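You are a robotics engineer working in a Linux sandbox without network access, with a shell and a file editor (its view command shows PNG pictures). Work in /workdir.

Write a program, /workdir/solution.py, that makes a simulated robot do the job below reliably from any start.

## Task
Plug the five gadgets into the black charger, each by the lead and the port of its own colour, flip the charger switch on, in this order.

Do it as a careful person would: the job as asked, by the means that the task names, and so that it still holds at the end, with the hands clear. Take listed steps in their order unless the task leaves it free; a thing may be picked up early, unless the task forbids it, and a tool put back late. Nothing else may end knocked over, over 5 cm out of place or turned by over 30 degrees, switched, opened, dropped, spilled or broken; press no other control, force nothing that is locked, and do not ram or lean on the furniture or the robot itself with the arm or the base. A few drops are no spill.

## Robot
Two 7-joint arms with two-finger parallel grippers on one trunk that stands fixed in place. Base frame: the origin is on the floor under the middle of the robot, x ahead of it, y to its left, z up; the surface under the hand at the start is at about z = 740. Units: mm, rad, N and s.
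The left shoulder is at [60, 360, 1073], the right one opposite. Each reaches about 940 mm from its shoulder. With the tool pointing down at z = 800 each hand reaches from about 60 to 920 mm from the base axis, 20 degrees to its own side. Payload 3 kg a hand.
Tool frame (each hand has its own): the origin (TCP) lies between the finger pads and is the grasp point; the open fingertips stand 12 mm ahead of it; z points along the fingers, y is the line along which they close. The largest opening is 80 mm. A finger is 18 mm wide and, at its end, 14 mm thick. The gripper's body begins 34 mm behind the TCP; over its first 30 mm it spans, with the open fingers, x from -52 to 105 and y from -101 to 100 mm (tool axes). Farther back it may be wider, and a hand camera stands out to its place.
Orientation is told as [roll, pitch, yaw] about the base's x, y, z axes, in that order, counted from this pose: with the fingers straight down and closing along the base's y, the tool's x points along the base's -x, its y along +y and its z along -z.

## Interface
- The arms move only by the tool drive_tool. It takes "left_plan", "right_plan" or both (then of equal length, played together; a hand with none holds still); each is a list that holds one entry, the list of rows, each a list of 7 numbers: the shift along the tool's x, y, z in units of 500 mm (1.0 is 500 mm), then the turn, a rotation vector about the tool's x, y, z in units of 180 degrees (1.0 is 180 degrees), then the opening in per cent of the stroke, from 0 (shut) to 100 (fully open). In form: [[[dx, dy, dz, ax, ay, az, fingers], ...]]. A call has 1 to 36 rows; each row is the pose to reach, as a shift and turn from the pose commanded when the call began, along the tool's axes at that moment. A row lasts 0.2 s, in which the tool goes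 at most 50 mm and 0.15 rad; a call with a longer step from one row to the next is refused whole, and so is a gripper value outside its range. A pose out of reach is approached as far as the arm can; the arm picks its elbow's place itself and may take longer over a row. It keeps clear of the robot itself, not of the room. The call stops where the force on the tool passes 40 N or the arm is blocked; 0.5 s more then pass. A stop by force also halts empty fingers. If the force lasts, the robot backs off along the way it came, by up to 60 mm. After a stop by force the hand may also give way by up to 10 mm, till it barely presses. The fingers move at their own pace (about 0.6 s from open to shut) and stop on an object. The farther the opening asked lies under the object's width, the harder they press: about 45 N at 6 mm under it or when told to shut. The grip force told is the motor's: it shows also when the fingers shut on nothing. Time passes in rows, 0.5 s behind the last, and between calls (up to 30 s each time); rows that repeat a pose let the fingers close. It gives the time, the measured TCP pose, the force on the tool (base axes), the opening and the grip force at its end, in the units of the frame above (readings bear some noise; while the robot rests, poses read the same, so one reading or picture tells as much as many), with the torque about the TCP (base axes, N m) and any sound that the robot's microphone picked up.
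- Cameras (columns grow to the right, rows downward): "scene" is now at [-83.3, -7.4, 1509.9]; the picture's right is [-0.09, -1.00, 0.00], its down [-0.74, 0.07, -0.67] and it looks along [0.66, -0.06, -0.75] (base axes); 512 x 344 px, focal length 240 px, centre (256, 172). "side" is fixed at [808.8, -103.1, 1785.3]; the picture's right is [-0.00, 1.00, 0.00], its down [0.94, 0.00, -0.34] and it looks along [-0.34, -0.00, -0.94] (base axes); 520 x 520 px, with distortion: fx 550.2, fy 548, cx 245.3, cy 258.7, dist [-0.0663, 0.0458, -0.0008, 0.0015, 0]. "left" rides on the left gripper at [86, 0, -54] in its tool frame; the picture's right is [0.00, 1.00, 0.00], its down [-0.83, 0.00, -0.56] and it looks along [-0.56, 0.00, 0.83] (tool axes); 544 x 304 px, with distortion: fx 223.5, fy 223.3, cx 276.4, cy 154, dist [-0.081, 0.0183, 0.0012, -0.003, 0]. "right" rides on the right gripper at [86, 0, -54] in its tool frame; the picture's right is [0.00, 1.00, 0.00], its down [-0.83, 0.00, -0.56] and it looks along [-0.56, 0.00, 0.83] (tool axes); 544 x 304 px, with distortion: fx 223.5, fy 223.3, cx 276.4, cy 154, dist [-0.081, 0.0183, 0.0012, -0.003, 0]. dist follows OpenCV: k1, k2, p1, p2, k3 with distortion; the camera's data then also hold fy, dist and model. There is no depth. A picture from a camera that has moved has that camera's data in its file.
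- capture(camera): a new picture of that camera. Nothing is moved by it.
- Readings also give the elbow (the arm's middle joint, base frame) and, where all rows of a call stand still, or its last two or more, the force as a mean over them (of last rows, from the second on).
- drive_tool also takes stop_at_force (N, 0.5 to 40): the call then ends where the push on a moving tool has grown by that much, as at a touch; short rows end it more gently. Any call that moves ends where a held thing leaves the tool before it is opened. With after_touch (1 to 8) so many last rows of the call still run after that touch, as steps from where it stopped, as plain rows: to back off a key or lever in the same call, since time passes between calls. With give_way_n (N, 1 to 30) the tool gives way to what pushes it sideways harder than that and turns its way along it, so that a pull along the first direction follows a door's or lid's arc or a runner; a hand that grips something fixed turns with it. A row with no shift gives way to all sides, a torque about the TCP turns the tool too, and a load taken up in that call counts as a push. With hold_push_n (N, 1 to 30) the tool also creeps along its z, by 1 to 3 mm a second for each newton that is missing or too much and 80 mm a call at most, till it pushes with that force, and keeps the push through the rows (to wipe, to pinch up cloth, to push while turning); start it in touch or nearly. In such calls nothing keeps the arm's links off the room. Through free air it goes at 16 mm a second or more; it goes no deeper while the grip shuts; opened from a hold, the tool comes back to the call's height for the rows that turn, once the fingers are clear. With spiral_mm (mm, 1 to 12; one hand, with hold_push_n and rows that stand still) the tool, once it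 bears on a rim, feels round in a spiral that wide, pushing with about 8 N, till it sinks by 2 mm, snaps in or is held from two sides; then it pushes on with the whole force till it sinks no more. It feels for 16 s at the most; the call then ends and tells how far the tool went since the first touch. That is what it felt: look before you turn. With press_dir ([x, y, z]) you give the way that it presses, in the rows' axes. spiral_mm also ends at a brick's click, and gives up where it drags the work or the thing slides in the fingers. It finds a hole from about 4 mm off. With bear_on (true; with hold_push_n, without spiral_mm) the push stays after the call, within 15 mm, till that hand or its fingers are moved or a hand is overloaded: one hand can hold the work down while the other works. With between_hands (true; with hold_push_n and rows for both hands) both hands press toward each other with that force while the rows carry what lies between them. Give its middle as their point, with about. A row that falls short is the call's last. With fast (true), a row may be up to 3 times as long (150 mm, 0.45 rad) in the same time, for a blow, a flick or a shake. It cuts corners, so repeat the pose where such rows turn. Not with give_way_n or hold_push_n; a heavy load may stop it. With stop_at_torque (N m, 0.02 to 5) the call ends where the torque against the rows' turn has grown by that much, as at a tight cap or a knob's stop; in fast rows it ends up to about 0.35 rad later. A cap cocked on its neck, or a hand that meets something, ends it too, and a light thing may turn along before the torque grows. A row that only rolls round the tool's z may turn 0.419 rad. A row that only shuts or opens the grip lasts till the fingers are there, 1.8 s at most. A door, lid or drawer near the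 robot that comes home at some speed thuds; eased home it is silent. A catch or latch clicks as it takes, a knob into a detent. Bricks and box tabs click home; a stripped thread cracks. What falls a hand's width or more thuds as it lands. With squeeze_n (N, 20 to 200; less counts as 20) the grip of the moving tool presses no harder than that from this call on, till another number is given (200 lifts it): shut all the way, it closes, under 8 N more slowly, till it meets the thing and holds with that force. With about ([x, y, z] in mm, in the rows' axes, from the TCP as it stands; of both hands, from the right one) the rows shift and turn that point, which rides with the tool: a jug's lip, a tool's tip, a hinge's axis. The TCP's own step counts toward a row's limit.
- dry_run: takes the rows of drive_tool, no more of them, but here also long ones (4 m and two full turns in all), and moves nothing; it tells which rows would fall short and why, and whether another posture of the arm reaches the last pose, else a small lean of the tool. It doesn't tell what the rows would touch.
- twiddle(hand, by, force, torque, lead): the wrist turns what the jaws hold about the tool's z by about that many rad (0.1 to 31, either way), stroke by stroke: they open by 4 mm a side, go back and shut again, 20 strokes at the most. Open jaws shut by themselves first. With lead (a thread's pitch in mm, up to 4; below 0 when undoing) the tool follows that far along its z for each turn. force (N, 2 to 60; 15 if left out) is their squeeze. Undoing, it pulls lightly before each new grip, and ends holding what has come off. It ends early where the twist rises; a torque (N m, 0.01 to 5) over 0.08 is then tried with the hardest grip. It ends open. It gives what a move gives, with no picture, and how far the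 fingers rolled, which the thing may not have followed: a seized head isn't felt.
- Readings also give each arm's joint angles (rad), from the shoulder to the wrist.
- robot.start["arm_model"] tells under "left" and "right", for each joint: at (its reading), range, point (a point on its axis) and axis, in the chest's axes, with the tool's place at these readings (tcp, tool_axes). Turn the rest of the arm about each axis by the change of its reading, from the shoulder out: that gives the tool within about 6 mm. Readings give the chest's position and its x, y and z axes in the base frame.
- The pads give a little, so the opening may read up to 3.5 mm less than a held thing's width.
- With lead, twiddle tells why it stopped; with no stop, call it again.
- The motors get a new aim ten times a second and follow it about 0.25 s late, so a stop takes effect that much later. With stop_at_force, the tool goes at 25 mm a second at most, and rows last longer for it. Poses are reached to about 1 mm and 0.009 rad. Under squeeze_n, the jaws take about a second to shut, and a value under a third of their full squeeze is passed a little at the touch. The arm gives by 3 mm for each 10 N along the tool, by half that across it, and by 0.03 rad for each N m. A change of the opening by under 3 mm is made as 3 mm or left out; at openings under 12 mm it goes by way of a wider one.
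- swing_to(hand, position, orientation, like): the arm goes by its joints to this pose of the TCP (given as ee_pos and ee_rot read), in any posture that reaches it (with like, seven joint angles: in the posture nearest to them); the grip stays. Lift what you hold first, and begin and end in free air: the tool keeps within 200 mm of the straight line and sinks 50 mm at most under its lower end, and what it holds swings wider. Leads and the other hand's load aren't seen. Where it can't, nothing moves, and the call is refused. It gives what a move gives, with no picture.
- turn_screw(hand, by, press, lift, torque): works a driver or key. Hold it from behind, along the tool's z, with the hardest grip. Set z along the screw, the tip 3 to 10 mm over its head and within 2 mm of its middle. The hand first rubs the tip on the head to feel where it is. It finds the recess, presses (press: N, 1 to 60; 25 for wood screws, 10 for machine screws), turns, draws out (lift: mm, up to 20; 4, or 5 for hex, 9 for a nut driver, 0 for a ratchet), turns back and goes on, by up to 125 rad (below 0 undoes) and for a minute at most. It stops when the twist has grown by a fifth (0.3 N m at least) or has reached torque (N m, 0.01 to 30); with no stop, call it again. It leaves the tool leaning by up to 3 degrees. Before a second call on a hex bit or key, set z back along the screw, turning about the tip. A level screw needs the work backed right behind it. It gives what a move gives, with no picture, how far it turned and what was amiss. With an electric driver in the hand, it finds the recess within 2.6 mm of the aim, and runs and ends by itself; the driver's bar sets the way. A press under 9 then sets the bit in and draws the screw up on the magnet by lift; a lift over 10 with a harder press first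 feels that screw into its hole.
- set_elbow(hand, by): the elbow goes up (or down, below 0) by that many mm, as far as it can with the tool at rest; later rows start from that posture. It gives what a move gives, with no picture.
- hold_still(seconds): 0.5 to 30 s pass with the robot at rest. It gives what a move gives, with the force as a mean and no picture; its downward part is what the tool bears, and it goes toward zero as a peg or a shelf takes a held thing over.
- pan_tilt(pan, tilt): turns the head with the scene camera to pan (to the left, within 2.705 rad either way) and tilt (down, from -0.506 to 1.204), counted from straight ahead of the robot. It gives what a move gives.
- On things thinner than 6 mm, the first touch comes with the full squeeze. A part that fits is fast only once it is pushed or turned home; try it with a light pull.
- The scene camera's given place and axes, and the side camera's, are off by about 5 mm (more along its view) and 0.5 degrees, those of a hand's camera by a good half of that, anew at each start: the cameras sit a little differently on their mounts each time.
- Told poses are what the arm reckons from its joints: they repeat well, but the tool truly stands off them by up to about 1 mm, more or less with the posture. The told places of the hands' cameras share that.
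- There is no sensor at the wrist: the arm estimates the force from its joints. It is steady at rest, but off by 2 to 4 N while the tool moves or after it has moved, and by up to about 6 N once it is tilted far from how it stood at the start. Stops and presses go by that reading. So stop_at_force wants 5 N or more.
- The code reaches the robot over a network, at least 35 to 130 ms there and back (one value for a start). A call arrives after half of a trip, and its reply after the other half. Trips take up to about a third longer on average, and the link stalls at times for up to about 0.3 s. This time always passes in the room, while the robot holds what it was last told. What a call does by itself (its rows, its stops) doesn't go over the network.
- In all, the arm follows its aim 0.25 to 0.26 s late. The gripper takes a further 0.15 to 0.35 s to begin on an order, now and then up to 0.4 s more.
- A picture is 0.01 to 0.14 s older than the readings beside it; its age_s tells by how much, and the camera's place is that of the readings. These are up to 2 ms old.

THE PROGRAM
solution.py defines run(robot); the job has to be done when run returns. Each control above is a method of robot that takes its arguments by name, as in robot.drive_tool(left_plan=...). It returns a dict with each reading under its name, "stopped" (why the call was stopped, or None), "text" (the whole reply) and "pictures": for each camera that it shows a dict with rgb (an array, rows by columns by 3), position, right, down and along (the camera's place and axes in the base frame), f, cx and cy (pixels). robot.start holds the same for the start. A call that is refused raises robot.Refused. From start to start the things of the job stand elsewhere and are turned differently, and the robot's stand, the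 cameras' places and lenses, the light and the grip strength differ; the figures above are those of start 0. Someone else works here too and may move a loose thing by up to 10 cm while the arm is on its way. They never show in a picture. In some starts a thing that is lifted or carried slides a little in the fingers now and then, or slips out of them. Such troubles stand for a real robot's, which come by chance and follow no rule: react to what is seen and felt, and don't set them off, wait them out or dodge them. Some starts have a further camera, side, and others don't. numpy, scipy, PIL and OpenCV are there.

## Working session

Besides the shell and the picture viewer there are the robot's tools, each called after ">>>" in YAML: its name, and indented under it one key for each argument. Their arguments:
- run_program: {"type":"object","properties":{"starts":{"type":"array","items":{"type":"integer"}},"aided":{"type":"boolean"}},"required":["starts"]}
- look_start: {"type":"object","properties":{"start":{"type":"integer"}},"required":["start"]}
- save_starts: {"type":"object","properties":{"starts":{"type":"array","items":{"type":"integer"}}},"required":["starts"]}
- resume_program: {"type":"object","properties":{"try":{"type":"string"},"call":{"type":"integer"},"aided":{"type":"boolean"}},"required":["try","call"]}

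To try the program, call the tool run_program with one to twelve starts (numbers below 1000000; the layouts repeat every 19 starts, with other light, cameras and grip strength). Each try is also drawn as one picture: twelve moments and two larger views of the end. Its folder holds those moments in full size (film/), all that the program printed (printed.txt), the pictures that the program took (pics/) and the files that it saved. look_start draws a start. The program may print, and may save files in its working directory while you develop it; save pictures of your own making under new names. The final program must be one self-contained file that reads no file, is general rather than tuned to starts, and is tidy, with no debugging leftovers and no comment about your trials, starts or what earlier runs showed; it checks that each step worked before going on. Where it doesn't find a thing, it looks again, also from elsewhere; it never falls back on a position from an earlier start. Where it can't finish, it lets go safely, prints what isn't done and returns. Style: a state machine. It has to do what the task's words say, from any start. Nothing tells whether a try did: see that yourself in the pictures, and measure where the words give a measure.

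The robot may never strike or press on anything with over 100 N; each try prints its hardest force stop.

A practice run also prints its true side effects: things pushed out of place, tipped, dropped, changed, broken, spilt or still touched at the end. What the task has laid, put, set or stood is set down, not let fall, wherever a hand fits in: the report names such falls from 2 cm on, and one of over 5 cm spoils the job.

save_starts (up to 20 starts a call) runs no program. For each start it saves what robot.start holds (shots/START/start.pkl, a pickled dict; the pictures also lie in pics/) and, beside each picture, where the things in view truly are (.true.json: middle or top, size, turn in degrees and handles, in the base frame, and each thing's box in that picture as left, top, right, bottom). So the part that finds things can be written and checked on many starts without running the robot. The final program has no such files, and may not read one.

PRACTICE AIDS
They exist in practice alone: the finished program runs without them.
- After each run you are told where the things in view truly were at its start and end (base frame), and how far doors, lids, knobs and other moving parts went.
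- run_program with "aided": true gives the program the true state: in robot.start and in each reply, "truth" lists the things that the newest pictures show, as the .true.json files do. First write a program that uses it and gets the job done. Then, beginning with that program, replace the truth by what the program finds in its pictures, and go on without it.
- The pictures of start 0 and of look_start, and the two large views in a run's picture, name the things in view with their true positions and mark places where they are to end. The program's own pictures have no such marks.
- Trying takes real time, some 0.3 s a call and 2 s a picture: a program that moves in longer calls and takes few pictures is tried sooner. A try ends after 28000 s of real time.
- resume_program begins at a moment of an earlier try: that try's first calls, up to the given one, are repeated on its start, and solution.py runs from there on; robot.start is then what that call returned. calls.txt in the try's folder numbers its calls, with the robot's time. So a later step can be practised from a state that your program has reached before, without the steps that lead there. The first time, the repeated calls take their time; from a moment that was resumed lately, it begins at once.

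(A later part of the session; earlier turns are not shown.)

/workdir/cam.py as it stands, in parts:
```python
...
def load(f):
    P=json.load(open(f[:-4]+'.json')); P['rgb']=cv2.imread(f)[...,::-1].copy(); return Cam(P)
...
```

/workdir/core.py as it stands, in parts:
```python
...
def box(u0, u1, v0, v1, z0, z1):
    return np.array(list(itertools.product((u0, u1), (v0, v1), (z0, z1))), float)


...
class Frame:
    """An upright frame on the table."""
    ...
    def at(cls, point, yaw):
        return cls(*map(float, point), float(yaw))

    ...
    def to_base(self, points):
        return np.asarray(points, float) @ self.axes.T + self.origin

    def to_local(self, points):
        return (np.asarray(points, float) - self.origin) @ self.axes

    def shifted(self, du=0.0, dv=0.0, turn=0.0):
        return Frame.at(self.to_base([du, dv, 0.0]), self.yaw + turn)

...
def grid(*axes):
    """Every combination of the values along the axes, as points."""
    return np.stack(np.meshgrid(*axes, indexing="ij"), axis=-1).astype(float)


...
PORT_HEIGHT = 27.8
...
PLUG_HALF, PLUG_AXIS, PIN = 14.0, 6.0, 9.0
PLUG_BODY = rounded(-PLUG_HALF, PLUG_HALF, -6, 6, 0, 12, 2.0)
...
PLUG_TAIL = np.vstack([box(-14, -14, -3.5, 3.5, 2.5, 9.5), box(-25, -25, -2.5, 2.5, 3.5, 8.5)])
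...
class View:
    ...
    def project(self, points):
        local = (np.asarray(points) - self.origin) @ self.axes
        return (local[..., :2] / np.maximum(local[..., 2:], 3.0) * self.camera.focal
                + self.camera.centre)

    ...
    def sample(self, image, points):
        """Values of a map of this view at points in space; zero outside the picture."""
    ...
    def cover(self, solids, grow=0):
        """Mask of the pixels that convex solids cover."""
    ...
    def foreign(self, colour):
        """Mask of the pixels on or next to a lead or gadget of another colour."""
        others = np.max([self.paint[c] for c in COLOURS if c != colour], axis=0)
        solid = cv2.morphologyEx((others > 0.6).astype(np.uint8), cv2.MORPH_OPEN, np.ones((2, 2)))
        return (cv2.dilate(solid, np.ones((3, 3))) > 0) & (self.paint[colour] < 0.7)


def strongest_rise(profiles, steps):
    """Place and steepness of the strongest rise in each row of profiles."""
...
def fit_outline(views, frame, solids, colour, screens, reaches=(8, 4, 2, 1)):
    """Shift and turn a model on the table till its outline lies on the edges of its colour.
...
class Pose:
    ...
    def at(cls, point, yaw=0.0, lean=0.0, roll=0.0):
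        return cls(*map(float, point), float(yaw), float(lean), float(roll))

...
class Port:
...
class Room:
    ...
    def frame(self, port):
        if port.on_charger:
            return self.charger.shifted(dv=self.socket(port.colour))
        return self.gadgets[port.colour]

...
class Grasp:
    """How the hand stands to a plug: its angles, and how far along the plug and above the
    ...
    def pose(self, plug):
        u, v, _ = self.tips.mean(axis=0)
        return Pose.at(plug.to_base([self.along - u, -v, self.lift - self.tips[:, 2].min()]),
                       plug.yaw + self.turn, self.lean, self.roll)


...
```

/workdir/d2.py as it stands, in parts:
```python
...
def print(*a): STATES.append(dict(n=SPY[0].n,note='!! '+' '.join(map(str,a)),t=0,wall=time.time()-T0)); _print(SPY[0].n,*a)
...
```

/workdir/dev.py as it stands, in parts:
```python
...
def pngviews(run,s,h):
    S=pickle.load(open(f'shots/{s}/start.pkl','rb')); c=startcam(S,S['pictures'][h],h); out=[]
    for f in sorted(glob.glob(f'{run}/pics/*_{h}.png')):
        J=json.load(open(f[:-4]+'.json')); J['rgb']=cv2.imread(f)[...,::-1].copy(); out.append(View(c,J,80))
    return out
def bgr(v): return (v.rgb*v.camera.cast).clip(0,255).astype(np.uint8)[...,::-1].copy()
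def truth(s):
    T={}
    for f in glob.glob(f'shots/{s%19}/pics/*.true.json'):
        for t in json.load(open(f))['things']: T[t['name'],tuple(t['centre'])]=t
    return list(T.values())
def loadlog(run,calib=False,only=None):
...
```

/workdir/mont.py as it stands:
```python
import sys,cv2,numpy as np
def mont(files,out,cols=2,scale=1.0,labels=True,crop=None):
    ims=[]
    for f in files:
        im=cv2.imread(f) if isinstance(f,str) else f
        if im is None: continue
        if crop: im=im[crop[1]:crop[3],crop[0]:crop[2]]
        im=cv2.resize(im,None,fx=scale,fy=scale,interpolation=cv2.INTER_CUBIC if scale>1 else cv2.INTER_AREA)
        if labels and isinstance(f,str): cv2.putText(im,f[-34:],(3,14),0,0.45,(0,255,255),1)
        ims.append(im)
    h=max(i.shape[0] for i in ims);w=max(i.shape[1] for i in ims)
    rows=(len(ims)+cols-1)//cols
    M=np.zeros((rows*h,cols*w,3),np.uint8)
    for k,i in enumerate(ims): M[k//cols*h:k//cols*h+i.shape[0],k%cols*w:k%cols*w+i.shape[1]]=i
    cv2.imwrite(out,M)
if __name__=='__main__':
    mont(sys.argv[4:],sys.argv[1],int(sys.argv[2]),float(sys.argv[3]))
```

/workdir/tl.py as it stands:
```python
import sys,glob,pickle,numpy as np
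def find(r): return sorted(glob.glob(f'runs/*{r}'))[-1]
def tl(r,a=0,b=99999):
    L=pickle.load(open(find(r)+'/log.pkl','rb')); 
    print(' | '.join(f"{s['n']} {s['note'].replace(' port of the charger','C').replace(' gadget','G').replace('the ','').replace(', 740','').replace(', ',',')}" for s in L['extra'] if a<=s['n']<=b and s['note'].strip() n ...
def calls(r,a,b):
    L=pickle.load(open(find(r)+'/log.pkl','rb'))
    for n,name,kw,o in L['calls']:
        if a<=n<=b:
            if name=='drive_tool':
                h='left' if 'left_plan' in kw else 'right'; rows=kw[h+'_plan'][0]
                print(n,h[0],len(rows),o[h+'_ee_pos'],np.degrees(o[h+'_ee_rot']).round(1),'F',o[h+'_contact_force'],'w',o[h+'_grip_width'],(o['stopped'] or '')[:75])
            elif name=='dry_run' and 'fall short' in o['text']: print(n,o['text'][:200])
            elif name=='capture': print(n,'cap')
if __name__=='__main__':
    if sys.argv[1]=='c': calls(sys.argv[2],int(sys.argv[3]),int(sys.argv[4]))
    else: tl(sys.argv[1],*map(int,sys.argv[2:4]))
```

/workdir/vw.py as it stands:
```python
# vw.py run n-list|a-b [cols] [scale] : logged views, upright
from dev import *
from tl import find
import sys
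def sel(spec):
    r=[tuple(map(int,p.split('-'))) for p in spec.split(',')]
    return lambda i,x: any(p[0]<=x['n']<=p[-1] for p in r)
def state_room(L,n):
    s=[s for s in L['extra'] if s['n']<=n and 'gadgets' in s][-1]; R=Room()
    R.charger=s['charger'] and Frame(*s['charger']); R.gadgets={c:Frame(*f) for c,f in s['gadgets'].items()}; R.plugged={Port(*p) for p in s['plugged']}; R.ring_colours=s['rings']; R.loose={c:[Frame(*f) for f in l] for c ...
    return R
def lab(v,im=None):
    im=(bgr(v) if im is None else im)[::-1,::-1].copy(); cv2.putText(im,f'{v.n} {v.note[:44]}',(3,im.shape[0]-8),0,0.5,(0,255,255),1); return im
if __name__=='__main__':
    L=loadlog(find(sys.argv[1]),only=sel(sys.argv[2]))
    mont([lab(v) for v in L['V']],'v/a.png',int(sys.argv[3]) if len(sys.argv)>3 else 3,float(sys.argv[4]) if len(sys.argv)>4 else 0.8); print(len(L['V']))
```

View /workdir/v/a.png

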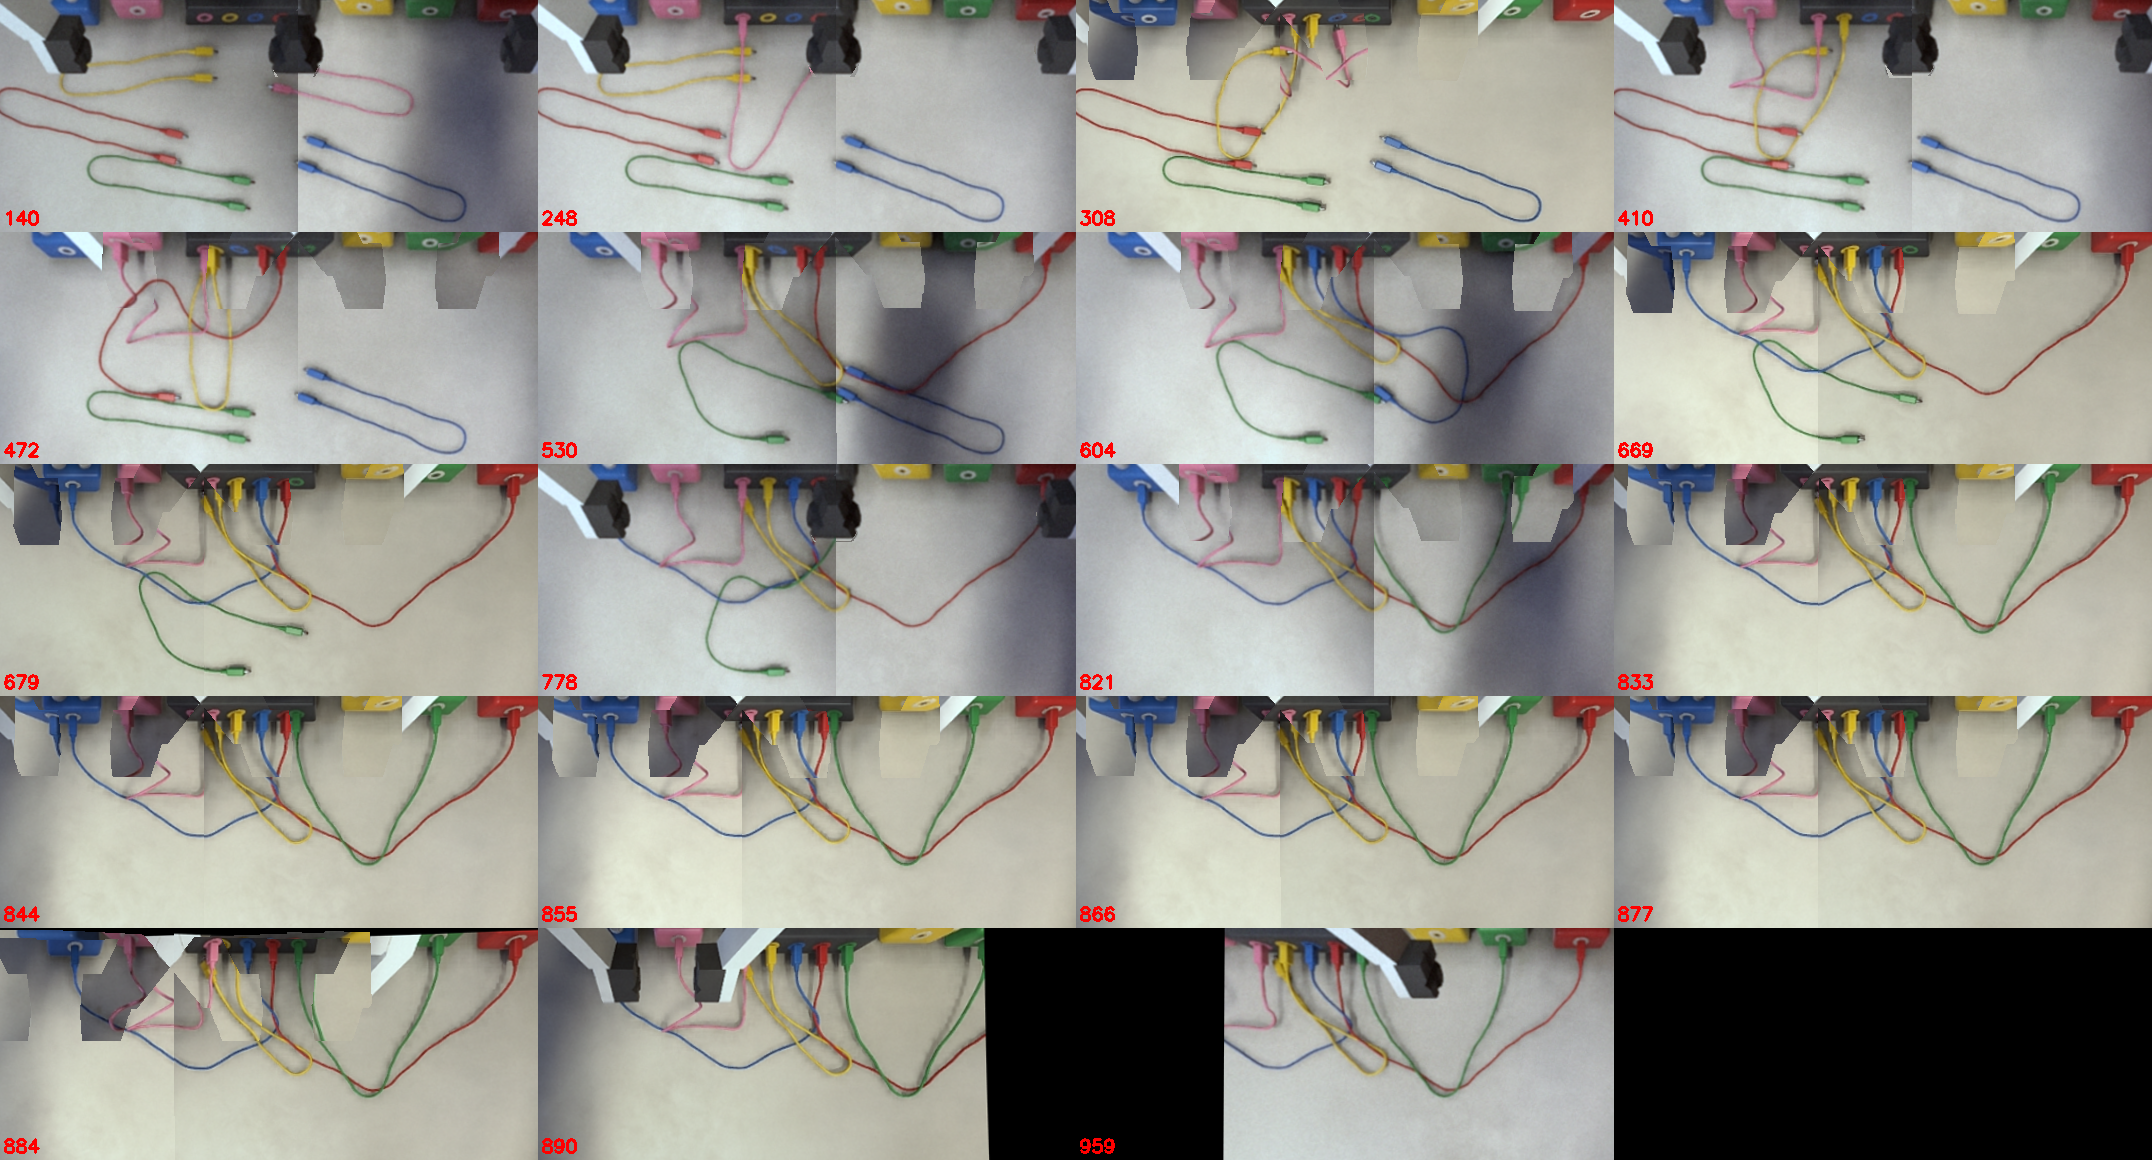

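```bash
cd /workdir; cat > t19.py <<'E'
from vw import *
import re
ims=[]; DATA=[]
for run in ('014_start3','014_start15','014_start0','014_start1'):
    L=loadlog(find(run),only=lambda i,x:x['note'].startswith('insert'))
    for v in L['V']:
        if v.opening>20 and abs(v.tool[0][2]-870)<5:
            R=state_room(L,v.n); col=v.note.split()[2]; port=Port(col,'charger' in v.note)
            f=R.frame(port); DATA.append((run,v,R,port))
            px=v.project(f.to_base([-14,0,28])).astype(int)
            im=bgr(v)[max(px[1]-35,0):px[1]+35,px[0]-35:px[0]+35][::-1,::-1]
            im=cv2.resize(im,(210,210),interpolation=cv2.INTER_CUBIC); cv2.putText(im,f'{run[9:]}:{v.n}',(3,200),0,0.5,(0,0,255),1); ims.append(im)
if __name__=='__main__': mont(ims,'v/a.png',9,1.0); print(len(ims))
E
python t19.py
```

```text
25
```

View /workdir/v/a.png

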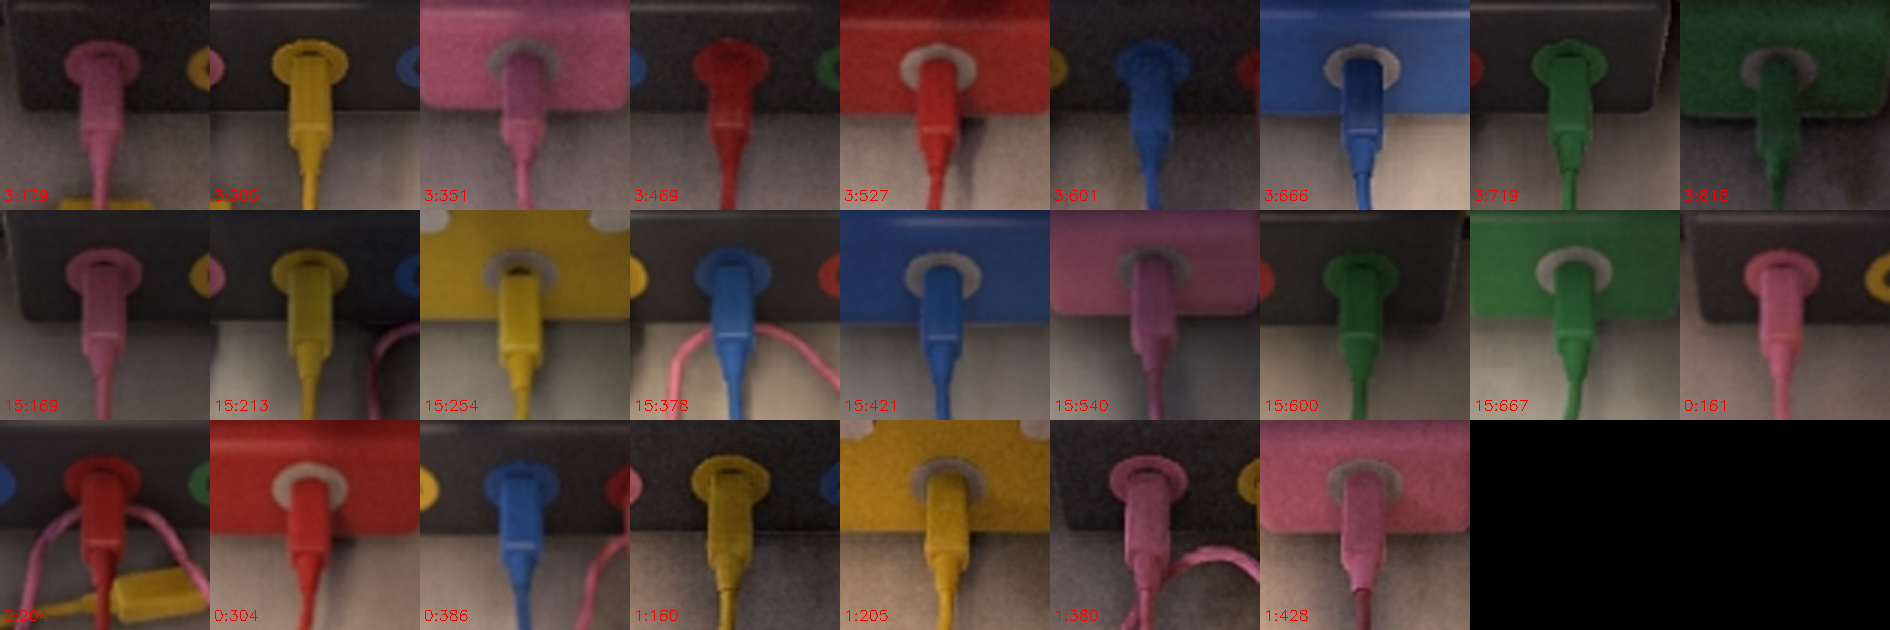

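```bash
cd /workdir; cat runs/014_start3/printed.txt | head -5; ls runs/014_start3/pics | head -5; python tl.py c 014_start3 288 304;  python tl.py c 014_start15 238 253; python tl.py c 014_start1 364 379
```

```text
217 The right hand has no free path.
380 The right hand has no free path.
679 The yellow plug isn't where it was.
748 The left hand has no free path.
833 The yellow plug isn't where it was.
000_left.json
000_left.png
000_right.json
000_right.png
000_scene.json
288 cap
289 l 5 [625.4, 37.5, 778.0] [ -0.1 -23.9  -0.2] F [-0.4, -0.1, 2.1] w 11.1 
290 l 3 [630.5, 37.5, 778.0] [ -0.1 -23.9  -0.2] F [-1.9, 0.6, 2.1] w 11.1 
291 l 3 [632.9, 38.0, 778.2] [ -0.1 -23.8  -0.1] F [-6.0, 0.3, 2.2] w 11.1 
292 l 3 [634.1, 38.1, 778.3] [ -0.1 -23.7   0. ] F [-8.5, 1.1, 3.0] w 11.1 
293 l 2 [634.3, 38.0, 778.3] [  0.  -23.7   0. ] F [-10.6, 1.7, 3.6] w 11.1 
294 l 3 [635.9, 37.5, 778.3] [  0.1 -23.8   0.1] F [-16.0, 4.1, 3.9] w 11.1 
295 l 2 [636.4, 37.4, 778.3] [  0.1 -23.8   0.2] F [-17.4, 5.0, 4.4] w 11.1 
296 l 2 [636.4, 37.4, 778.3] [  0.1 -23.8   0.2] F [-18.7, 5.2, 4.8] w 11.1 
297 l 3 [639.6, 37.6, 778.3] [  0.  -23.8   0. ] F [-16.6, 3.0, 4.0] w 11.1 
298 l 3 [641.1, 37.6, 778.1] [  0.2 -23.8   0. ] F [-20.8, 6.0, 5.2] w 11.1 
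299 l 2 [641.1, 37.6, 778.1] [  0.2 -23.8  -0.1] F [-26.5, 7.8, 6.4] w 11.1 
300 l 5 [641.1, 37.7, 778.0] [  0.  -24.   -0.1] F [-3.8, 0.9, 1.9] w 11.1 
301 l 6 [641.8, 37.7, 778.2] [  0.  -24.   -0.1] F [-2.0, -0.6, 1.6] w 24.0 
302 l 3 [623.4, 38.2, 818.4] [  0.  -24.   -0.1] F [0.7, -0.3, 0.8] w 24.1 
304 l 6 [614.4, 37.6, 870.1] [-0.1  0.1 -0.1] F [0.2, -1.3, 1.7] w 24.1 
238 cap
239 l 4 [586.9, -177.9, 777.5] [  0.  -28.1   0.1] F [-0.4, 1.5, 3.0] w 10.9 
240 l 3 [591.7, -178.0, 777.5] [  0.  -28.1   0. ] F [-1.2, 1.7, 2.3] w 10.9 
241 l 3 [595.2, -178.1, 777.1] [  0.1 -28.    0.1] F [-2.7, 1.7, 1.0] w 10.9 
242 l 3 [596.8, -178.2, 777.1] [  0.1 -28.    0.2] F [-7.3, 2.9, 0.9] w 10.9 
243 l 2 [597.0, -178.3, 777.1] [  0.2 -27.9   0.2] F [-10.3, 4.3, 1.0] w 10.9 
244 l 3 [598.5, -178.2, 777.1] [  0.2 -27.8   0.2] F [-14.8, 5.2, 1.1] w 10.9 
245 l 2 [599.0, -178.3, 777.1] [  0.2 -27.7   0.2] F [-17.5, 5.6, 1.3] w 10.9 
246 l 2 [599.0, -178.3, 777.1] [  0.2 -27.7   0.2] F [-18.5, 5.9, 1.4] w 10.9 
247 l 3 [599.7, -178.6, 777.3] [  0.3 -27.6   0.1] F [-22.4, 6.6, 1.4] w 10.9 
248 l 2 [599.8, -178.7, 777.3] [  0.3 -27.6   0.2] F [-23.8, 7.2, 1.8] w 10.9 
249 l 4 [599.7, -178.5, 777.0] [  0.1 -28.    0. ] F [-4.9, 1.0, -1.2] w 10.9 
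250 l 6 [600.8, -178.2, 777.1] [  0.  -28.    0.1] F [-1.4, -0.4, -0.9] w 23.8 
251 l 3 [579.0, -177.5, 816.7] [  0.  -28.    0.1] F [-0.9, -1.1, -0.7] w 23.8 
253 l 7 [579.9, -178.3, 870.1] [ 0.  -0.1  0. ] F [0.3, -0.2, 0.2] w 23.8 
364 l 3 [630.5, 125.1, 776.4] [  0.  -24.1  -0.2] F [-3.3, -2.7, 1.0] w 11.1 
365 l 3 [631.7, 125.3, 776.4] [  0.1 -24.   -0.2] F [-5.5, -2.3, 1.6] w 11.1 
366 l 2 [631.8, 125.3, 776.5] [  0.1 -23.8  -0.2] F [-7.3, -1.7, 0.8] w 11.1 
367 l 3 [633.3, 125.3, 776.5] [  0.1 -23.9  -0.2] F [-12.4, -1.3, 2.8] w 11.1 
368 l 2 [633.8, 125.2, 776.6] [  0.1 -23.8  -0.2] F [-15.5, -0.7, 3.4] w 11.1 
369 l 2 [634.7, 125.2, 776.8] [  0.1 -23.8  -0.2] F [-15.4, -0.6, 3.4] w 11.1 
370 l 2 [635.8, 125.1, 776.6] [  0.1 -23.8  -0.2] F [-15.0, -0.8, 2.3] w 11.1 
371 l 2 [636.7, 125.2, 776.8] [  0.1 -23.8  -0.2] F [-15.4, -0.4, 2.4] w 11.1 
372 l 2 [637.9, 125.2, 776.7] [  0.1 -23.8  -0.2] F [-15.5, -1.0, 2.3] w 11.1 
373 l 2 [638.1, 125.2, 776.7] [  0.1 -23.8  -0.2] F [-17.7, -1.0, 3.0] w 11.1 
374 l 3 [638.2, 125.4, 776.9] [  0.2 -23.5  -0.4] F [-25.7, -0.4, 5.3] w 11.1 
375 l 4 [638.1, 125.4, 776.7] [  0.  -23.9  -0.2] F [-4.2, -1.4, -0.2] w 11.1 
376 l 6 [638.1, 125.5, 776.7] [  0.  -23.8  -0.2] F [-0.1, -3.2, -0.6] w 24.0 
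377 l 3 [620.6, 125.1, 817.6] [  0.  -23.9  -0.2] F [-1.6, -4.3, -0.1] w 24.1 
379 l 6 [612.2, 124.9, 869.3] [ 0.1 -0.2 -0.5] F [1.3, -1.4, 0.1] w 24.1 
```

```bash
cd /workdir; cat > ins.py <<'E'
# ins.py runs : depth/force course of each insertion
import sys,pickle,numpy as np
from tl import find
for run in sys.argv[1:]:
    L=pickle.load(open(find(run)+'/log.pkl','rb')); S=[s for s in L['extra'] if not s['note'].startswith('!!')]
    for k,s in enumerate(S):
        if not s['note'].startswith(('insert','reseat')): continue
        end=S[k+1]['n'] if k+1<len(S) else 1e9
        C=[(n,('left' if 'left_plan' in kw else 'right'),o) for n,name,kw,o in L['calls'] if s['n']<n<=end and name=='drive_tool']
        C=[(n,o[h+'_ee_pos'],o[h+'_contact_force']) for n,h,o in C if o[h+'_ee_pos'][2]<790 and o[h+'_grip_width']<15]
        if len(C)<2: continue
        x0=C[0][1][0]+15
        w=s['note'].split()
        print(run[-3:].strip('rt'),s['n'],w[2]+('C' if 'charger' in s['note'] else 'G'),' '.join(f"{p[0]-x0:.1f}/{-f[0]:.0f}" for n,p,f in C[2:]), 'side',np.round(max([c[2] for c in C],key=lambda f:-f[0])[1:]))
E
python ins.py 014_start3 014_start15 014_start0 014_start1
```

```text
3 156 pinkC -7.0/5 -5.5/7 -4.3/9 -2.5/9 -1.1/9 -0.1/11 -0.1/14 -0.1/20 -0.1/29 -0.1/5 side [-6.  5.]
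3 282 yellowC -7.5/6 -6.3/8 -6.1/11 -4.5/16 -4.0/17 -4.0/19 -0.8/17 0.7/21 0.7/26 0.7/4 side [8. 6.]
3 326 pinkG -8.2/1 -6.2/5 -5.3/7 -4.7/10 -4.7/10 -3.3/14 -1.5/13 0.0/15 1.2/17 1.2/20 1.3/25 1.3/6 side [-6.  3.]
3 446 redC -7.4/4 -6.1/8 -5.2/10 -4.9/12 -4.4/16 -4.1/17 -0.6/16 0.4/23 0.4/26 0.3/3 side [-4.  5.]
3 504 redG -7.9/5 -6.0/8 -5.2/12 -4.8/14 -4.8/14 -2.0/14 -0.3/17 -0.2/22 -0.2/32 -0.2/5 side [4. 2.]
3 578 blueC -7.2/3 -5.5/7 -4.5/10 -4.1/11 -1.9/8 0.3/7 0.4/14 0.4/21 0.5/31 0.4/5 side [-5.  3.]
3 639 blueG -7.1/5 -5.5/7 -4.8/11 -4.8/11 -3.6/16 -0.7/11 0.4/18 0.4/21 0.5/30 0.5/5 side [5. 8.]
3 696 greenC -7.0/5 -5.8/8 -4.9/10 -4.8/11 -3.9/16 -3.8/16 -0.8/16 0.6/22 0.7/25 0.6/4 side [8. 6.]
3 794 greenG -7.4/6 -6.2/10 -5.0/10 -3.6/10 -2.3/9 -1.7/10 -1.7/14 -1.6/20 -1.5/29 -1.7/4 side [2. 3.]
15 145 pinkC -8.0/1 -6.5/4 -6.0/7 -6.0/6 -4.6/11 -3.3/12 -1.6/10 -0.3/10 -0.3/16 -0.3/22 -0.4/-2 side [-7.  4.]
15 190 yellowC -6.4/3 -4.8/8 -4.5/11 -2.7/15 -2.0/19 -2.0/20 0.8/18 2.2/25 2.2/27 2.2/5 side [6. 4.]
15 232 yellowG -6.7/3 -5.1/7 -4.9/10 -3.4/15 -2.9/18 -2.9/18 -2.2/22 -2.1/24 -2.2/5 side [7. 2.]
15 354 blueC -8.2/-0 -7.3/3 -6.7/5 -6.5/6 -5.5/9 -4.7/10 -4.7/10 -1.4/10 -0.4/16 -0.4/19 -0.5/-0 side [-7.  2.]
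15 398 blueG -7.4/1 -6.3/2 -6.1/4 -4.5/9 -3.7/14 -3.7/14 0.1/12 0.4/22 0.4/1 side [-12.   2.]
15 516 pinkG -6.4/3 -4.2/7 -3.1/9 -2.2/11 -2.0/12 1.1/12 2.5/18 2.6/23 2.6/30 2.5/6 side [2. 4.]
15 578 greenC -7.1/-0 -5.4/2 -4.4/5 -3.6/7 -3.5/8 -0.2/5 0.1/15 0.1/21 0.1/1 side [-4.  3.]
15 621 greenG -6.5/4 -4.6/7 -4.1/11 -4.1/11 -1.3/11 0.7/13 0.7/19 0.7/27 0.7/5 side [9. 2.]
0 138 pinkC -8.3/5 -6.8/8 -6.3/11 -6.3/11 -5.0/17 -2.4/13 -1.0/16 -0.9/19 -0.9/28 -1.0/5 side [-6.  4.]
0 182 redC -6.9/2 -5.2/7 -4.3/10 -4.1/10 -1.0/11 0.8/14 0.8/20 0.8/27 0.7/5 side [9. 3.]
0 279 redG -7.2/5 -5.9/8 -5.5/10 -5.0/12 -5.0/12 -3.7/19 -3.6/21 0.6/18 0.6/31 0.6/4 side [1. 3.]
0 364 blueC -7.6/4 -5.8/7 -4.8/10 -4.7/10 -2.2/13 -0.2/14 0.0/19 0.0/26 -0.1/6 side [-4.  6.]
1 137 yellowC -7.7/2 -6.1/6 -5.0/7 -4.4/8 -4.3/9 -1.7/8 0.6/11 0.7/18 0.7/25 0.6/2 side [2. 8.]
1 180 yellowG -6.7/2 -4.9/5 -2.9/7 -2.1/10 -1.3/9 -0.2/10 0.8/9 1.7/10 1.8/10 1.9/20 1.9/25 1.9/5 side [3. 4.]
1 355 pinkC -8.9/3 -7.7/6 -7.6/7 -6.1/12 -5.6/16 -4.7/15 -3.6/15 -2.7/15 -1.5/16 -1.3/18 -1.2/26 -1.3/4 side [-0.  5.]
1 400 pinkG -7.0/2 -5.0/6 -4.0/8 -3.2/10 -1.8/9 -0.5/10 0.7/10 0.7/12 0.7/22 0.8/29 0.8/6 side [-3.  1.]
```

```bash
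cd /workdir; cat > t20.py <<'E'
from vw import *
import re
ims=[]
def seated(view,seat,colour,screen):
    u=np.arange(-34,8,0.5)
    paint=view.sample(view.paint[colour],seat.to_base(grid(u,np.arange(-10,10.1,0.5),[PLUG_AXIS])[:,:,0]))
    width=paint.sum(axis=1)*0.5
    return u,width
for run in ('014_start3','014_start15','014_start0','014_start1'):
    L=loadlog(find(run),only=lambda i,x:x['note'].startswith('insert'))
    for v in L['V']:
        if v.opening>20 and abs(v.tool[0][2]-870)<5:
            R=state_room(L,v.n); col=v.note.split()[2]; port=Port(col,'charger' in v.note)
            g=Grasp(*eval(re.search(r'\[.*?\]',v.note).group())); h=v.hand
            o=[o for n,name,kw,o in L['calls'] if n<v.n and name=='drive_tool' and o[h+'_grip_width']<15][-1]
            p=g.pose(Frame(0,0,0,0)).position; seat=Frame.at(np.array(o[h+'_ee_pos'])-p,0)
            seat=replace(seat,z=740+PORT_HEIGHT-PLUG_AXIS)
            front=v.cover([seat.to_base(box(6,30,-14,14,-6,14))])
            out=[]
            for du in (0,-4,3):
                f,c=fit_outline([v],seat.shifted(du),[PLUG_BODY,PLUG_TAIL],col,[front|~v.clear|v.foreign(col)],(3,1.5,0.7))
                out.append('%5.1f %4.1f %4.1f c%.2f'%(*seat.to_local(f.origin)[:2],f.yaw,c))
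            u,w=seated(v,seat,col,None)
            s=strongest_rise(w[None].astype(np.float32),u)
            print(run[9:],v.n,col[:3],'C' if port.on_charger else 'G','nom %.1f'%R.seat(port).to_local(seat.origin)[0],'|'.join(out),'step %.1f %.2f'%(s[0][0],s[1][0]),w[[4,24,56,70]].round(1))
E
python t20.py
```

```text
3 179 pin C nom -0.2  -5.6 -0.3 -1.2 c0.72| -5.7 -0.3 -1.3 c0.72| -5.7 -0.3 -1.2 c0.72 step 6.3 0.54 [ 3.7  6.9 14.  14.9]
3 305 yel C nom 0.5  -1.0  0.4  0.7 c0.84| -1.1  0.4  0.7 c0.84| -0.8  0.5  0.9 c0.80 step 5.9 0.97 [ 4.7  7.4 14.  13.8]
3 351 pin G nom 1.5  -2.0  0.5  1.2 c0.68| -0.6  0.5  1.3 c0.73| -0.6  0.2  0.2 c0.78 step -5.7 0.95 [ 4.3  6.9 16.8 20.5]
3 469 red C nom 0.0   1.3 -0.4 -1.4 c0.95|  1.3 -0.4 -1.4 c0.95|  1.3 -0.4 -1.4 c0.95 step 5.5 0.62 [ 3.4  5.6 12.4 13.6]
3 527 red G nom -2.0   2.1 -0.7 -1.8 c0.86|  2.1 -0.6 -1.8 c0.83|  2.2 -0.7 -1.9 c0.91 step -3.8 0.98 [ 3.4  5.6 14.3 20.5]
3 601 blu C nom -0.1  -0.1  0.0  0.2 c0.88| -0.0 -0.1 -0.1 c0.89| -0.0  0.1  0.2 c0.88 step 6.0 0.77 [ 4.6  6.5 13.9 14.4]
3 666 blu G nom -0.0   0.9  0.3  0.5 c0.96|  0.8  0.3  0.5 c0.96|  0.9  0.3  0.5 c0.96 step -3.8 1.44 [ 3.5  5.8 12.7 20.5]
3 719 gre C nom 0.1   1.8  0.4  0.8 c0.96|  1.7  0.4  0.8 c0.96|  1.7  0.4  0.8 c0.96 step 6.3 0.62 [ 3.5  5.8 12.7 13.4]
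3 818 gre G nom -2.4   1.2 -0.2 -0.3 c0.96|  1.3 -0.2 -0.3 c0.96|  1.2 -0.2 -0.3 c0.96 step -2.6 1.11 [ 3.3  5.9 12.  20.1]
15 169 pin C nom 0.0   1.5 -0.5 -0.2 c0.79|  1.4 -0.4 -0.0 c0.80| -2.3 -0.5 -0.4 c0.79 step 6.0 0.71 [ 4.5  6.4 14.3 15.6]
15 213 yel C nom 2.1  -2.0 -1.5 -3.1 c0.83| -1.7 -1.6 -3.2 c0.83| -2.2 -1.6 -3.3 c0.86 step 4.8 0.76 [ 4.3  7.2 13.5 14.3]
15 254 yel G nom -1.2  -0.1 -0.7 -0.1 c0.88| -0.2 -0.7 -0.1 c0.88| -0.1 -0.7 -0.2 c0.88 step -2.4 0.82 [ 3.9  7.2 14.  20.5]
15 378 blu C nom -0.1   1.4 -0.7  0.1 c0.90|  1.5 -0.7  0.2 c0.90|  1.5 -0.8 -0.0 c0.90 step 6.4 0.59 [ 3.7  5.9 11.3 14.5]
15 421 blu G nom -1.0   1.7  0.4  1.1 c0.96|  1.8  0.4  1.1 c0.96|  1.4  0.3  0.9 c0.91 step -3.7 1.27 [ 4.2  6.2 13.6 20.5]
15 540 pin G nom 3.2  -0.2  0.6  3.0 c0.69| -0.3  0.7  3.2 c0.69|  0.6 -0.0  1.3 c0.68 step -5.6 0.96 [ 4.2  6.8 16.9 20.5]
15 600 gre C nom 0.4   2.1 -0.3 -0.4 c0.91|  2.1 -0.2 -0.3 c0.91|  2.1 -0.3 -0.4 c0.91 step 6.1 0.78 [ 3.   5.3 12.6 13.3]
15 667 gre G nom 0.7   2.0 -0.1  0.7 c0.95|  2.0 -0.1  0.7 c0.95|  2.0 -0.1  0.7 c0.95 step -3.5 1.13 [ 2.8  5.3 12.8 20.5]
0 161 pin C nom -0.9   0.5 -0.0  0.3 c0.85|  0.2 -0.1  0.0 c0.81| -2.1  0.0  0.2 c0.78 step -16.4 0.55 [ 4.4  6.4 13.9 16.6]
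0 204 red C nom 1.4   0.7 -0.0  0.7 c0.95|  0.1  0.5  3.5 c0.95|  0.8 -0.1  0.6 c0.95 step 4.9 0.86 [ 1.5  4.1 13.7 14.5]
0 304 red G nom -1.8   2.6 -0.5 -1.7 c0.81|  2.6 -0.5 -1.6 c0.76|  2.6 -0.6 -1.8 c0.81 step -4.2 0.77 [ 3.4  5.5 15.7 20.5]
0 386 blu C nom 0.1   1.2 -0.0 -0.7 c0.86|  1.3 -0.1 -0.7 c0.83|  1.2 -0.1 -0.7 c0.86 step 5.7 0.64 [ 3.5  6.2 14.3 15.6]
1 160 yel C nom 1.4   1.0 -0.5  0.2 c0.86|  0.9 -0.5  0.2 c0.86|  1.0 -0.5  0.2 c0.86 step 5.8 0.66 [ 4.   6.3 14.  14.4]
1 205 yel G nom 1.0   1.1 -0.2  0.9 c0.82|  1.0 -0.4  0.1 c0.81|  1.1 -0.2  0.7 c0.79 step -4.9 1.06 [ 4.3  7.  15.7 20.5]
1 380 pin C nom 0.1  -1.5 -1.7 -3.8 c0.60| -4.0 -1.7 -3.9 c0.59| -2.6 -1.7 -3.6 c0.62 step -16.7 0.89 [ 8.6  8.  14.3 15. ]
1 428 pin G nom -0.3   1.7  0.2  1.9 c0.88|  1.6  0.1  1.9 c0.88|  1.7  0.1  1.9 c0.88 step -3.5 1.12 [ 4.1  6.1 13.2 19.7]
```

```bash
cd /workdir; cat > t21.py <<'E'
from dev import *
ims=[]
for s in range(19):
    S=pickle.load(open(f'shots/{s}/start.pkl','rb')); P=S['pictures']['scene']
    o=np.array(P['position']); A=np.column_stack([P['right'],P['down'],P['along']])
    pts=grid(np.arange(900,330,-2.6),np.arange(560,-600,-2.6),[745])[:,:,0]
    l=(pts-o)@A; px=(l[...,:2]/l[...,2:]*P['f']+[P['cx'],P['cy']]).astype(np.float32)
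    im=cv2.remap(P['rgb'][...,::-1].copy(),px,None,cv2.INTER_CUBIC)
    for t in truth(s):
        if 'plug' in t['name']:
            x,y=t['centre'][:2]; c={'red':(0,0,255),'pink':(200,120,255),'yellow':(0,220,255),'green':(0,200,0),'blue':(255,80,0)}[t['name'].split()[0]]
            cv2.circle(im,(int((560-y)/2.6),int((900-x)/2.6)),4,c,-1)
    cv2.putText(im,str(s),(3,20),0,0.7,(0,0,255),2); ims.append(im)
mont(ims,'v/a.png',4,1.0)
E
python t21.py
```

```text
(no output)
```

View /workdir/v/a.png

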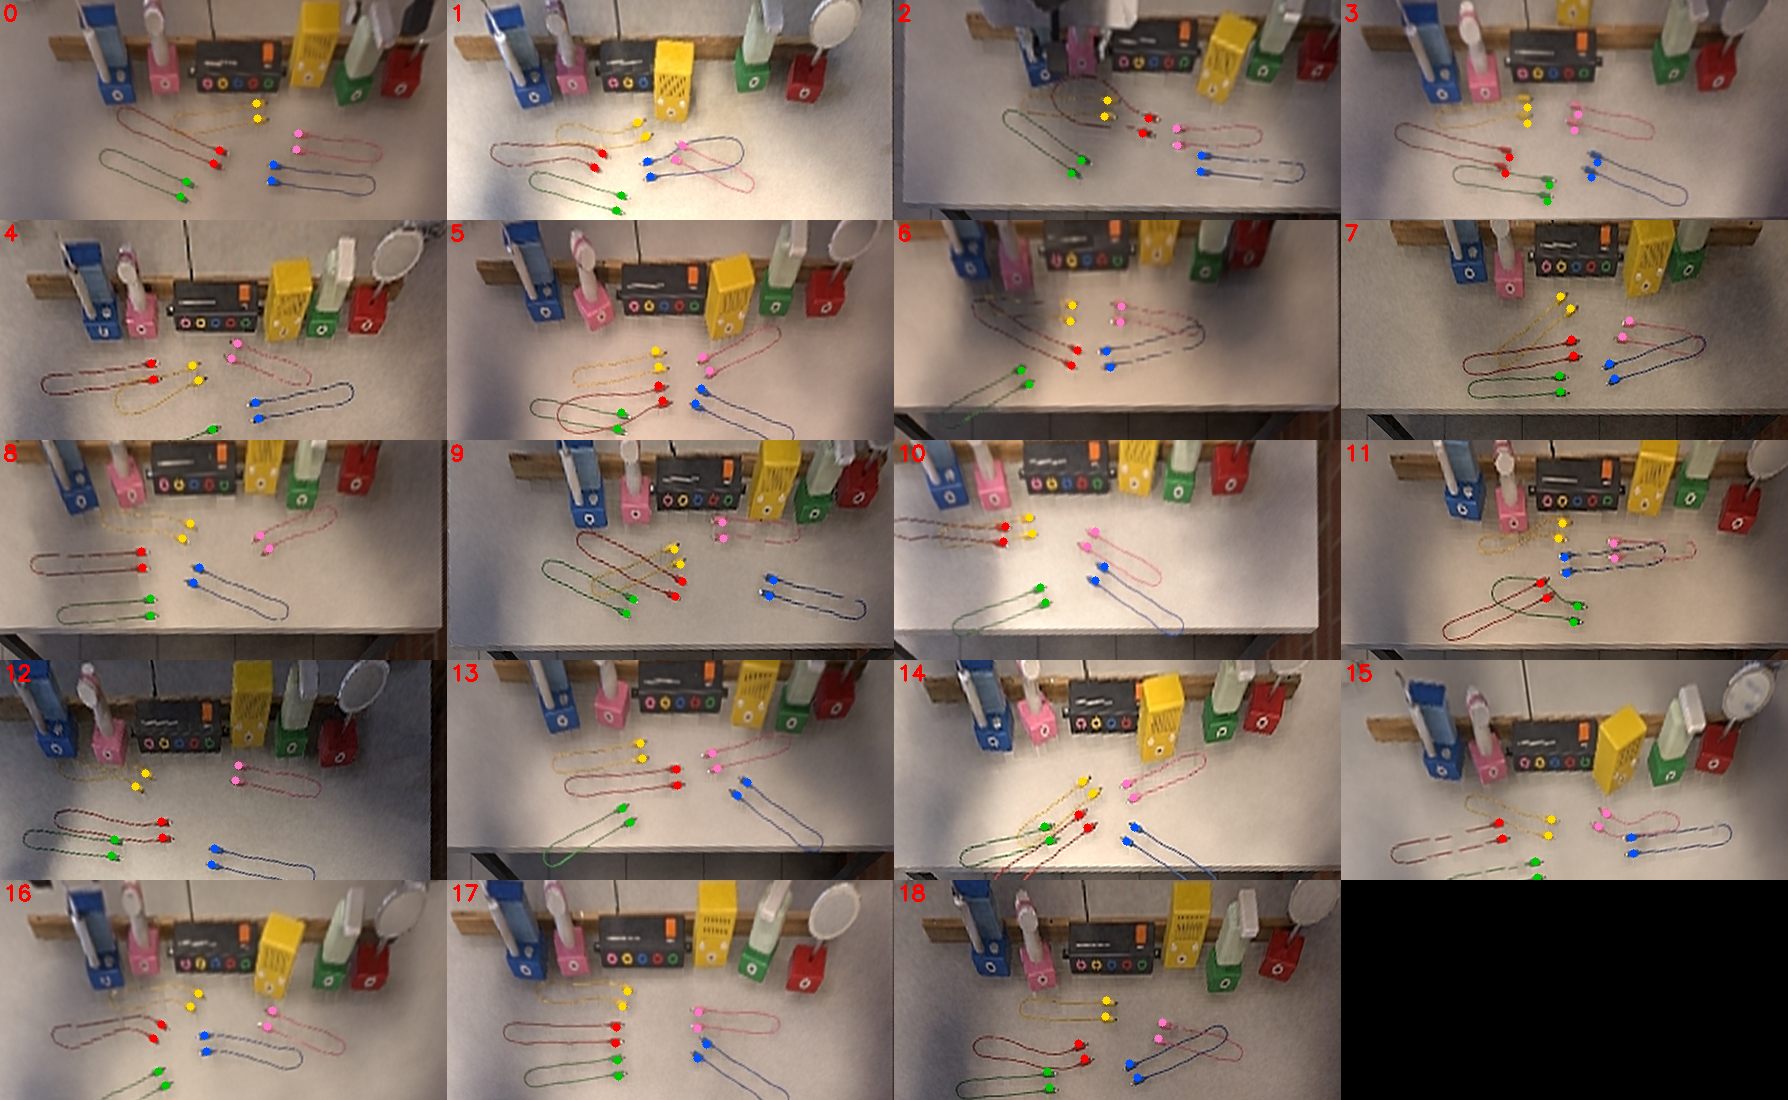

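```bash
cd /workdir; python tl.py 014_start9 0 9999 1500; python tl.py 014_start7 0 9999 700; python tl.py c 014_start7 56 84; python - <<'E'
import pickle
L=pickle.load(open('runs/014_start9/log.pkl','rb'))
print([(j['range']) for j in L['start']['arm_model']['left']['joints']] if 'joints' in L['start']['arm_model']['left'] else L['start']['arm_model']['left'])
E
```

```text
0 survey  | 30 push blue left | 44 push pink left | 47 push blue left | 60 push green right | 75 push yellow right | 88 push green right | 101 push red right | 115 carry pink left | 133 push pink left | 158 !! The left hand has no free path. | 158 recover  | 160 survey  | 188 !! Gadgets not found: yellow. | 188 survey  | 216 !! Gadgets not found: yellow. | 216 survey  | 257 !! The right hand has no free path. | 257 recover  | 259 survey  | 299 !! The right hand has no free path. | 299 recover  | 301 survey  | 347 !! The right hand has no free path. | 347 recover  | 349 survey  | 395 !! The right hand has no free path. | 395 recover  | 397 survey  | 437 !! The right hand has no free path. | 437 recover  | 439 survey  | 485 !! The right hand has no free path. | 485 recover  | 487 survey  | 533 !! The right hand has no free path. | 533 recover  | 535 survey  | 575 !! The right hand has no free path. | 575 recover  | 577 survey  | 623 !! The right hand has no free path. | 623 recover  | 625 survey  | 665 !! The right hand has no free path. | 665 recover  | 667 survey  | 713 !! The right hand has no free path. | 713 recover  | 715 survey  | 755 !! The right hand has no free path. | 755 recover  | 757 survey  | 797 !! The right hand has no free path. | 799 !! Not done: redC has no plug in it; redG has no plug in it; pinkC has no plug in it; pinkG has no plug in it; yellowC has no plug in it; yellowG has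 no plug in it; greenC has no plug in it; greenG has no plug in it; blueC has no wall 600
0 survey  | 30 push pink left | 46 push blue left | 58 carry red right | 74 !! The redG met something on its way. | 79 carry red right | 82 !! The redG isn't where it was. | 82 recover  | 84 survey  | 113 carry red right | 113 !! There is no room for hand. | 113 recover  | 115 survey  | 144 carry yellow right | 159 push green right | 172 push yellow right | 184 !! The redG can't be brought to batten. | 184 recover  | 186 survey  | 215 !! Gadgets not found: red. | 215 survey  | 244 !! Gadgets not found: red,yellow. | 244 survey  | 274 carry red right | 274 !! There is no room for hand. | 274 recover  | 276 survey  | 306 !! The redG can't be brought to batten. | 306 recover  | 308 survey  | 33 wall 510
57 l 9 [676.9, 231.3, 890.4] [0.2 0.1 0. ] F [-1.3, -0.2, -0.3] w 80.0 
58 cap
60 l 11 [589.8, 500.4, 1079.4] [ 0.  -0.1 -0.1] F [-1.1, 0.1, -1.1] w 80.0 
63 r 9 [763.5, -322.0, 999.3] [-0.1  0.1 -9.2] F [-0.2, 0.7, 0.5] w 80.0 
64 cap
66 r 14 [946.6, -352.6, 967.8] [  0.2 -40.1  32.8] F [0.0, 0.5, 2.3] w 80.0 
67 r 9 [946.6, -352.1, 924.0] [  0.2 -40.2  32.8] F [1.5, -0.6, 3.4] w 80.0 
68 r 6 [946.9, -351.2, 923.3] [ -0.1 -40.3  33.2] F [1.8, 1.6, 2.6] w 9.9 
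69 r 7 [946.6, -351.6, 972.0] [  0.1 -40.1  33. ] F [1.3, -0.5, -3.2] w 9.9 
70 r 22 [848.6, -411.0, 973.3] [ -1.  -40.   69.9] F [2.2, -0.3, -1.6] w 9.9 
71 r 8 [840.5, -414.7, 976.7] [ -2.6 -40.4  74.6] F [3.2, -2.0, -3.3] w 9.9 stopped in row 3 (right hand): the force on the tool changed by as much as 
72 r 22 [915.0, -410.5, 971.2] [  0.7 -39.9  44.3] F [0.0, 0.1, -2.2] w 9.9 
73 r 16 [945.4, -350.9, 971.8] [  0.4 -39.9  33.3] F [1.4, -0.3, -2.9] w 9.9 
74 r 17 [944.7, -350.0, 923.8] [  0.4 -40.1  33.3] F [1.9, 1.4, 1.7] w 9.9 
75 r 6 [944.5, -350.0, 923.8] [  0.5 -40.   33.2] F [0.9, 0.5, 2.2] w 80.0 
76 r 3 [945.2, -350.3, 966.8] [  0.5 -40.   33.2] F [-0.3, 0.2, 0.4] w 80.0 
78 r 13 [757.2, -328.7, 1001.5] [ 0.2  0.5 -6.7] F [0.5, 0.1, 2.3] w 80.0 
79 cap
81 r 5 [764.7, -305.0, 1000.1] [  0.3   0.2 -14.9] F [-0.5, 0.8, 1.1] w 80.0 
82 cap
83 r 6 [764.6, -305.1, 1000.2] [  0.3   0.1 -14.9] F [-0.7, 0.8, 1.3] w 80.0 
84 r 4 [764.5, -305.0, 1045.3] [  0.3   0.1 -14.9] F [0.7, 0.8, 0.8] w 80.0 
{'at': [0.19583, 0.18099, 0.08273, 1.86244, -0.01693, 1.09834, 0.28519], 'range': [[-2.86234, 2.86234], [-1.72788, 1.72788], [-2.86234, 2.86234], [0.10472, 3.03687], [-2.86234, 2.86234], [-0.57596, 3.12414], [-3.64774, 2.07694]], 'point': [[60.0, 360.0, 0.0], [60.0, 360.0, 0.0], [115.8, 348.9, 310.8], [193.8, 326.5, 296.0], [558.4, 221.2, 194.9], [558.4, 221.2, 194.9], [642.9, 196.5, 88.0]], 'axis': [[0.0, 0.0, -1.0], [0.1945, 0.9809, 0.0], [-0.1766, 0.035, -0.9837], [0.2736, 0.9617, -0.0149], [-0.8548, 0.2502, 0.4546], [0.281, 0.9597, 0.0002], [-0.0005, -0.0001, 1.0]], 'slides': [False, False, False, False, False, False, False], 'tcp': [643.0, 196.5, -12.0], 'tool_axes': [[-1.0, -0.0003, -0.0005], [-0.0003, 1.0, 0.0001], [0.0005, 0.0001, -1.0]]}
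```

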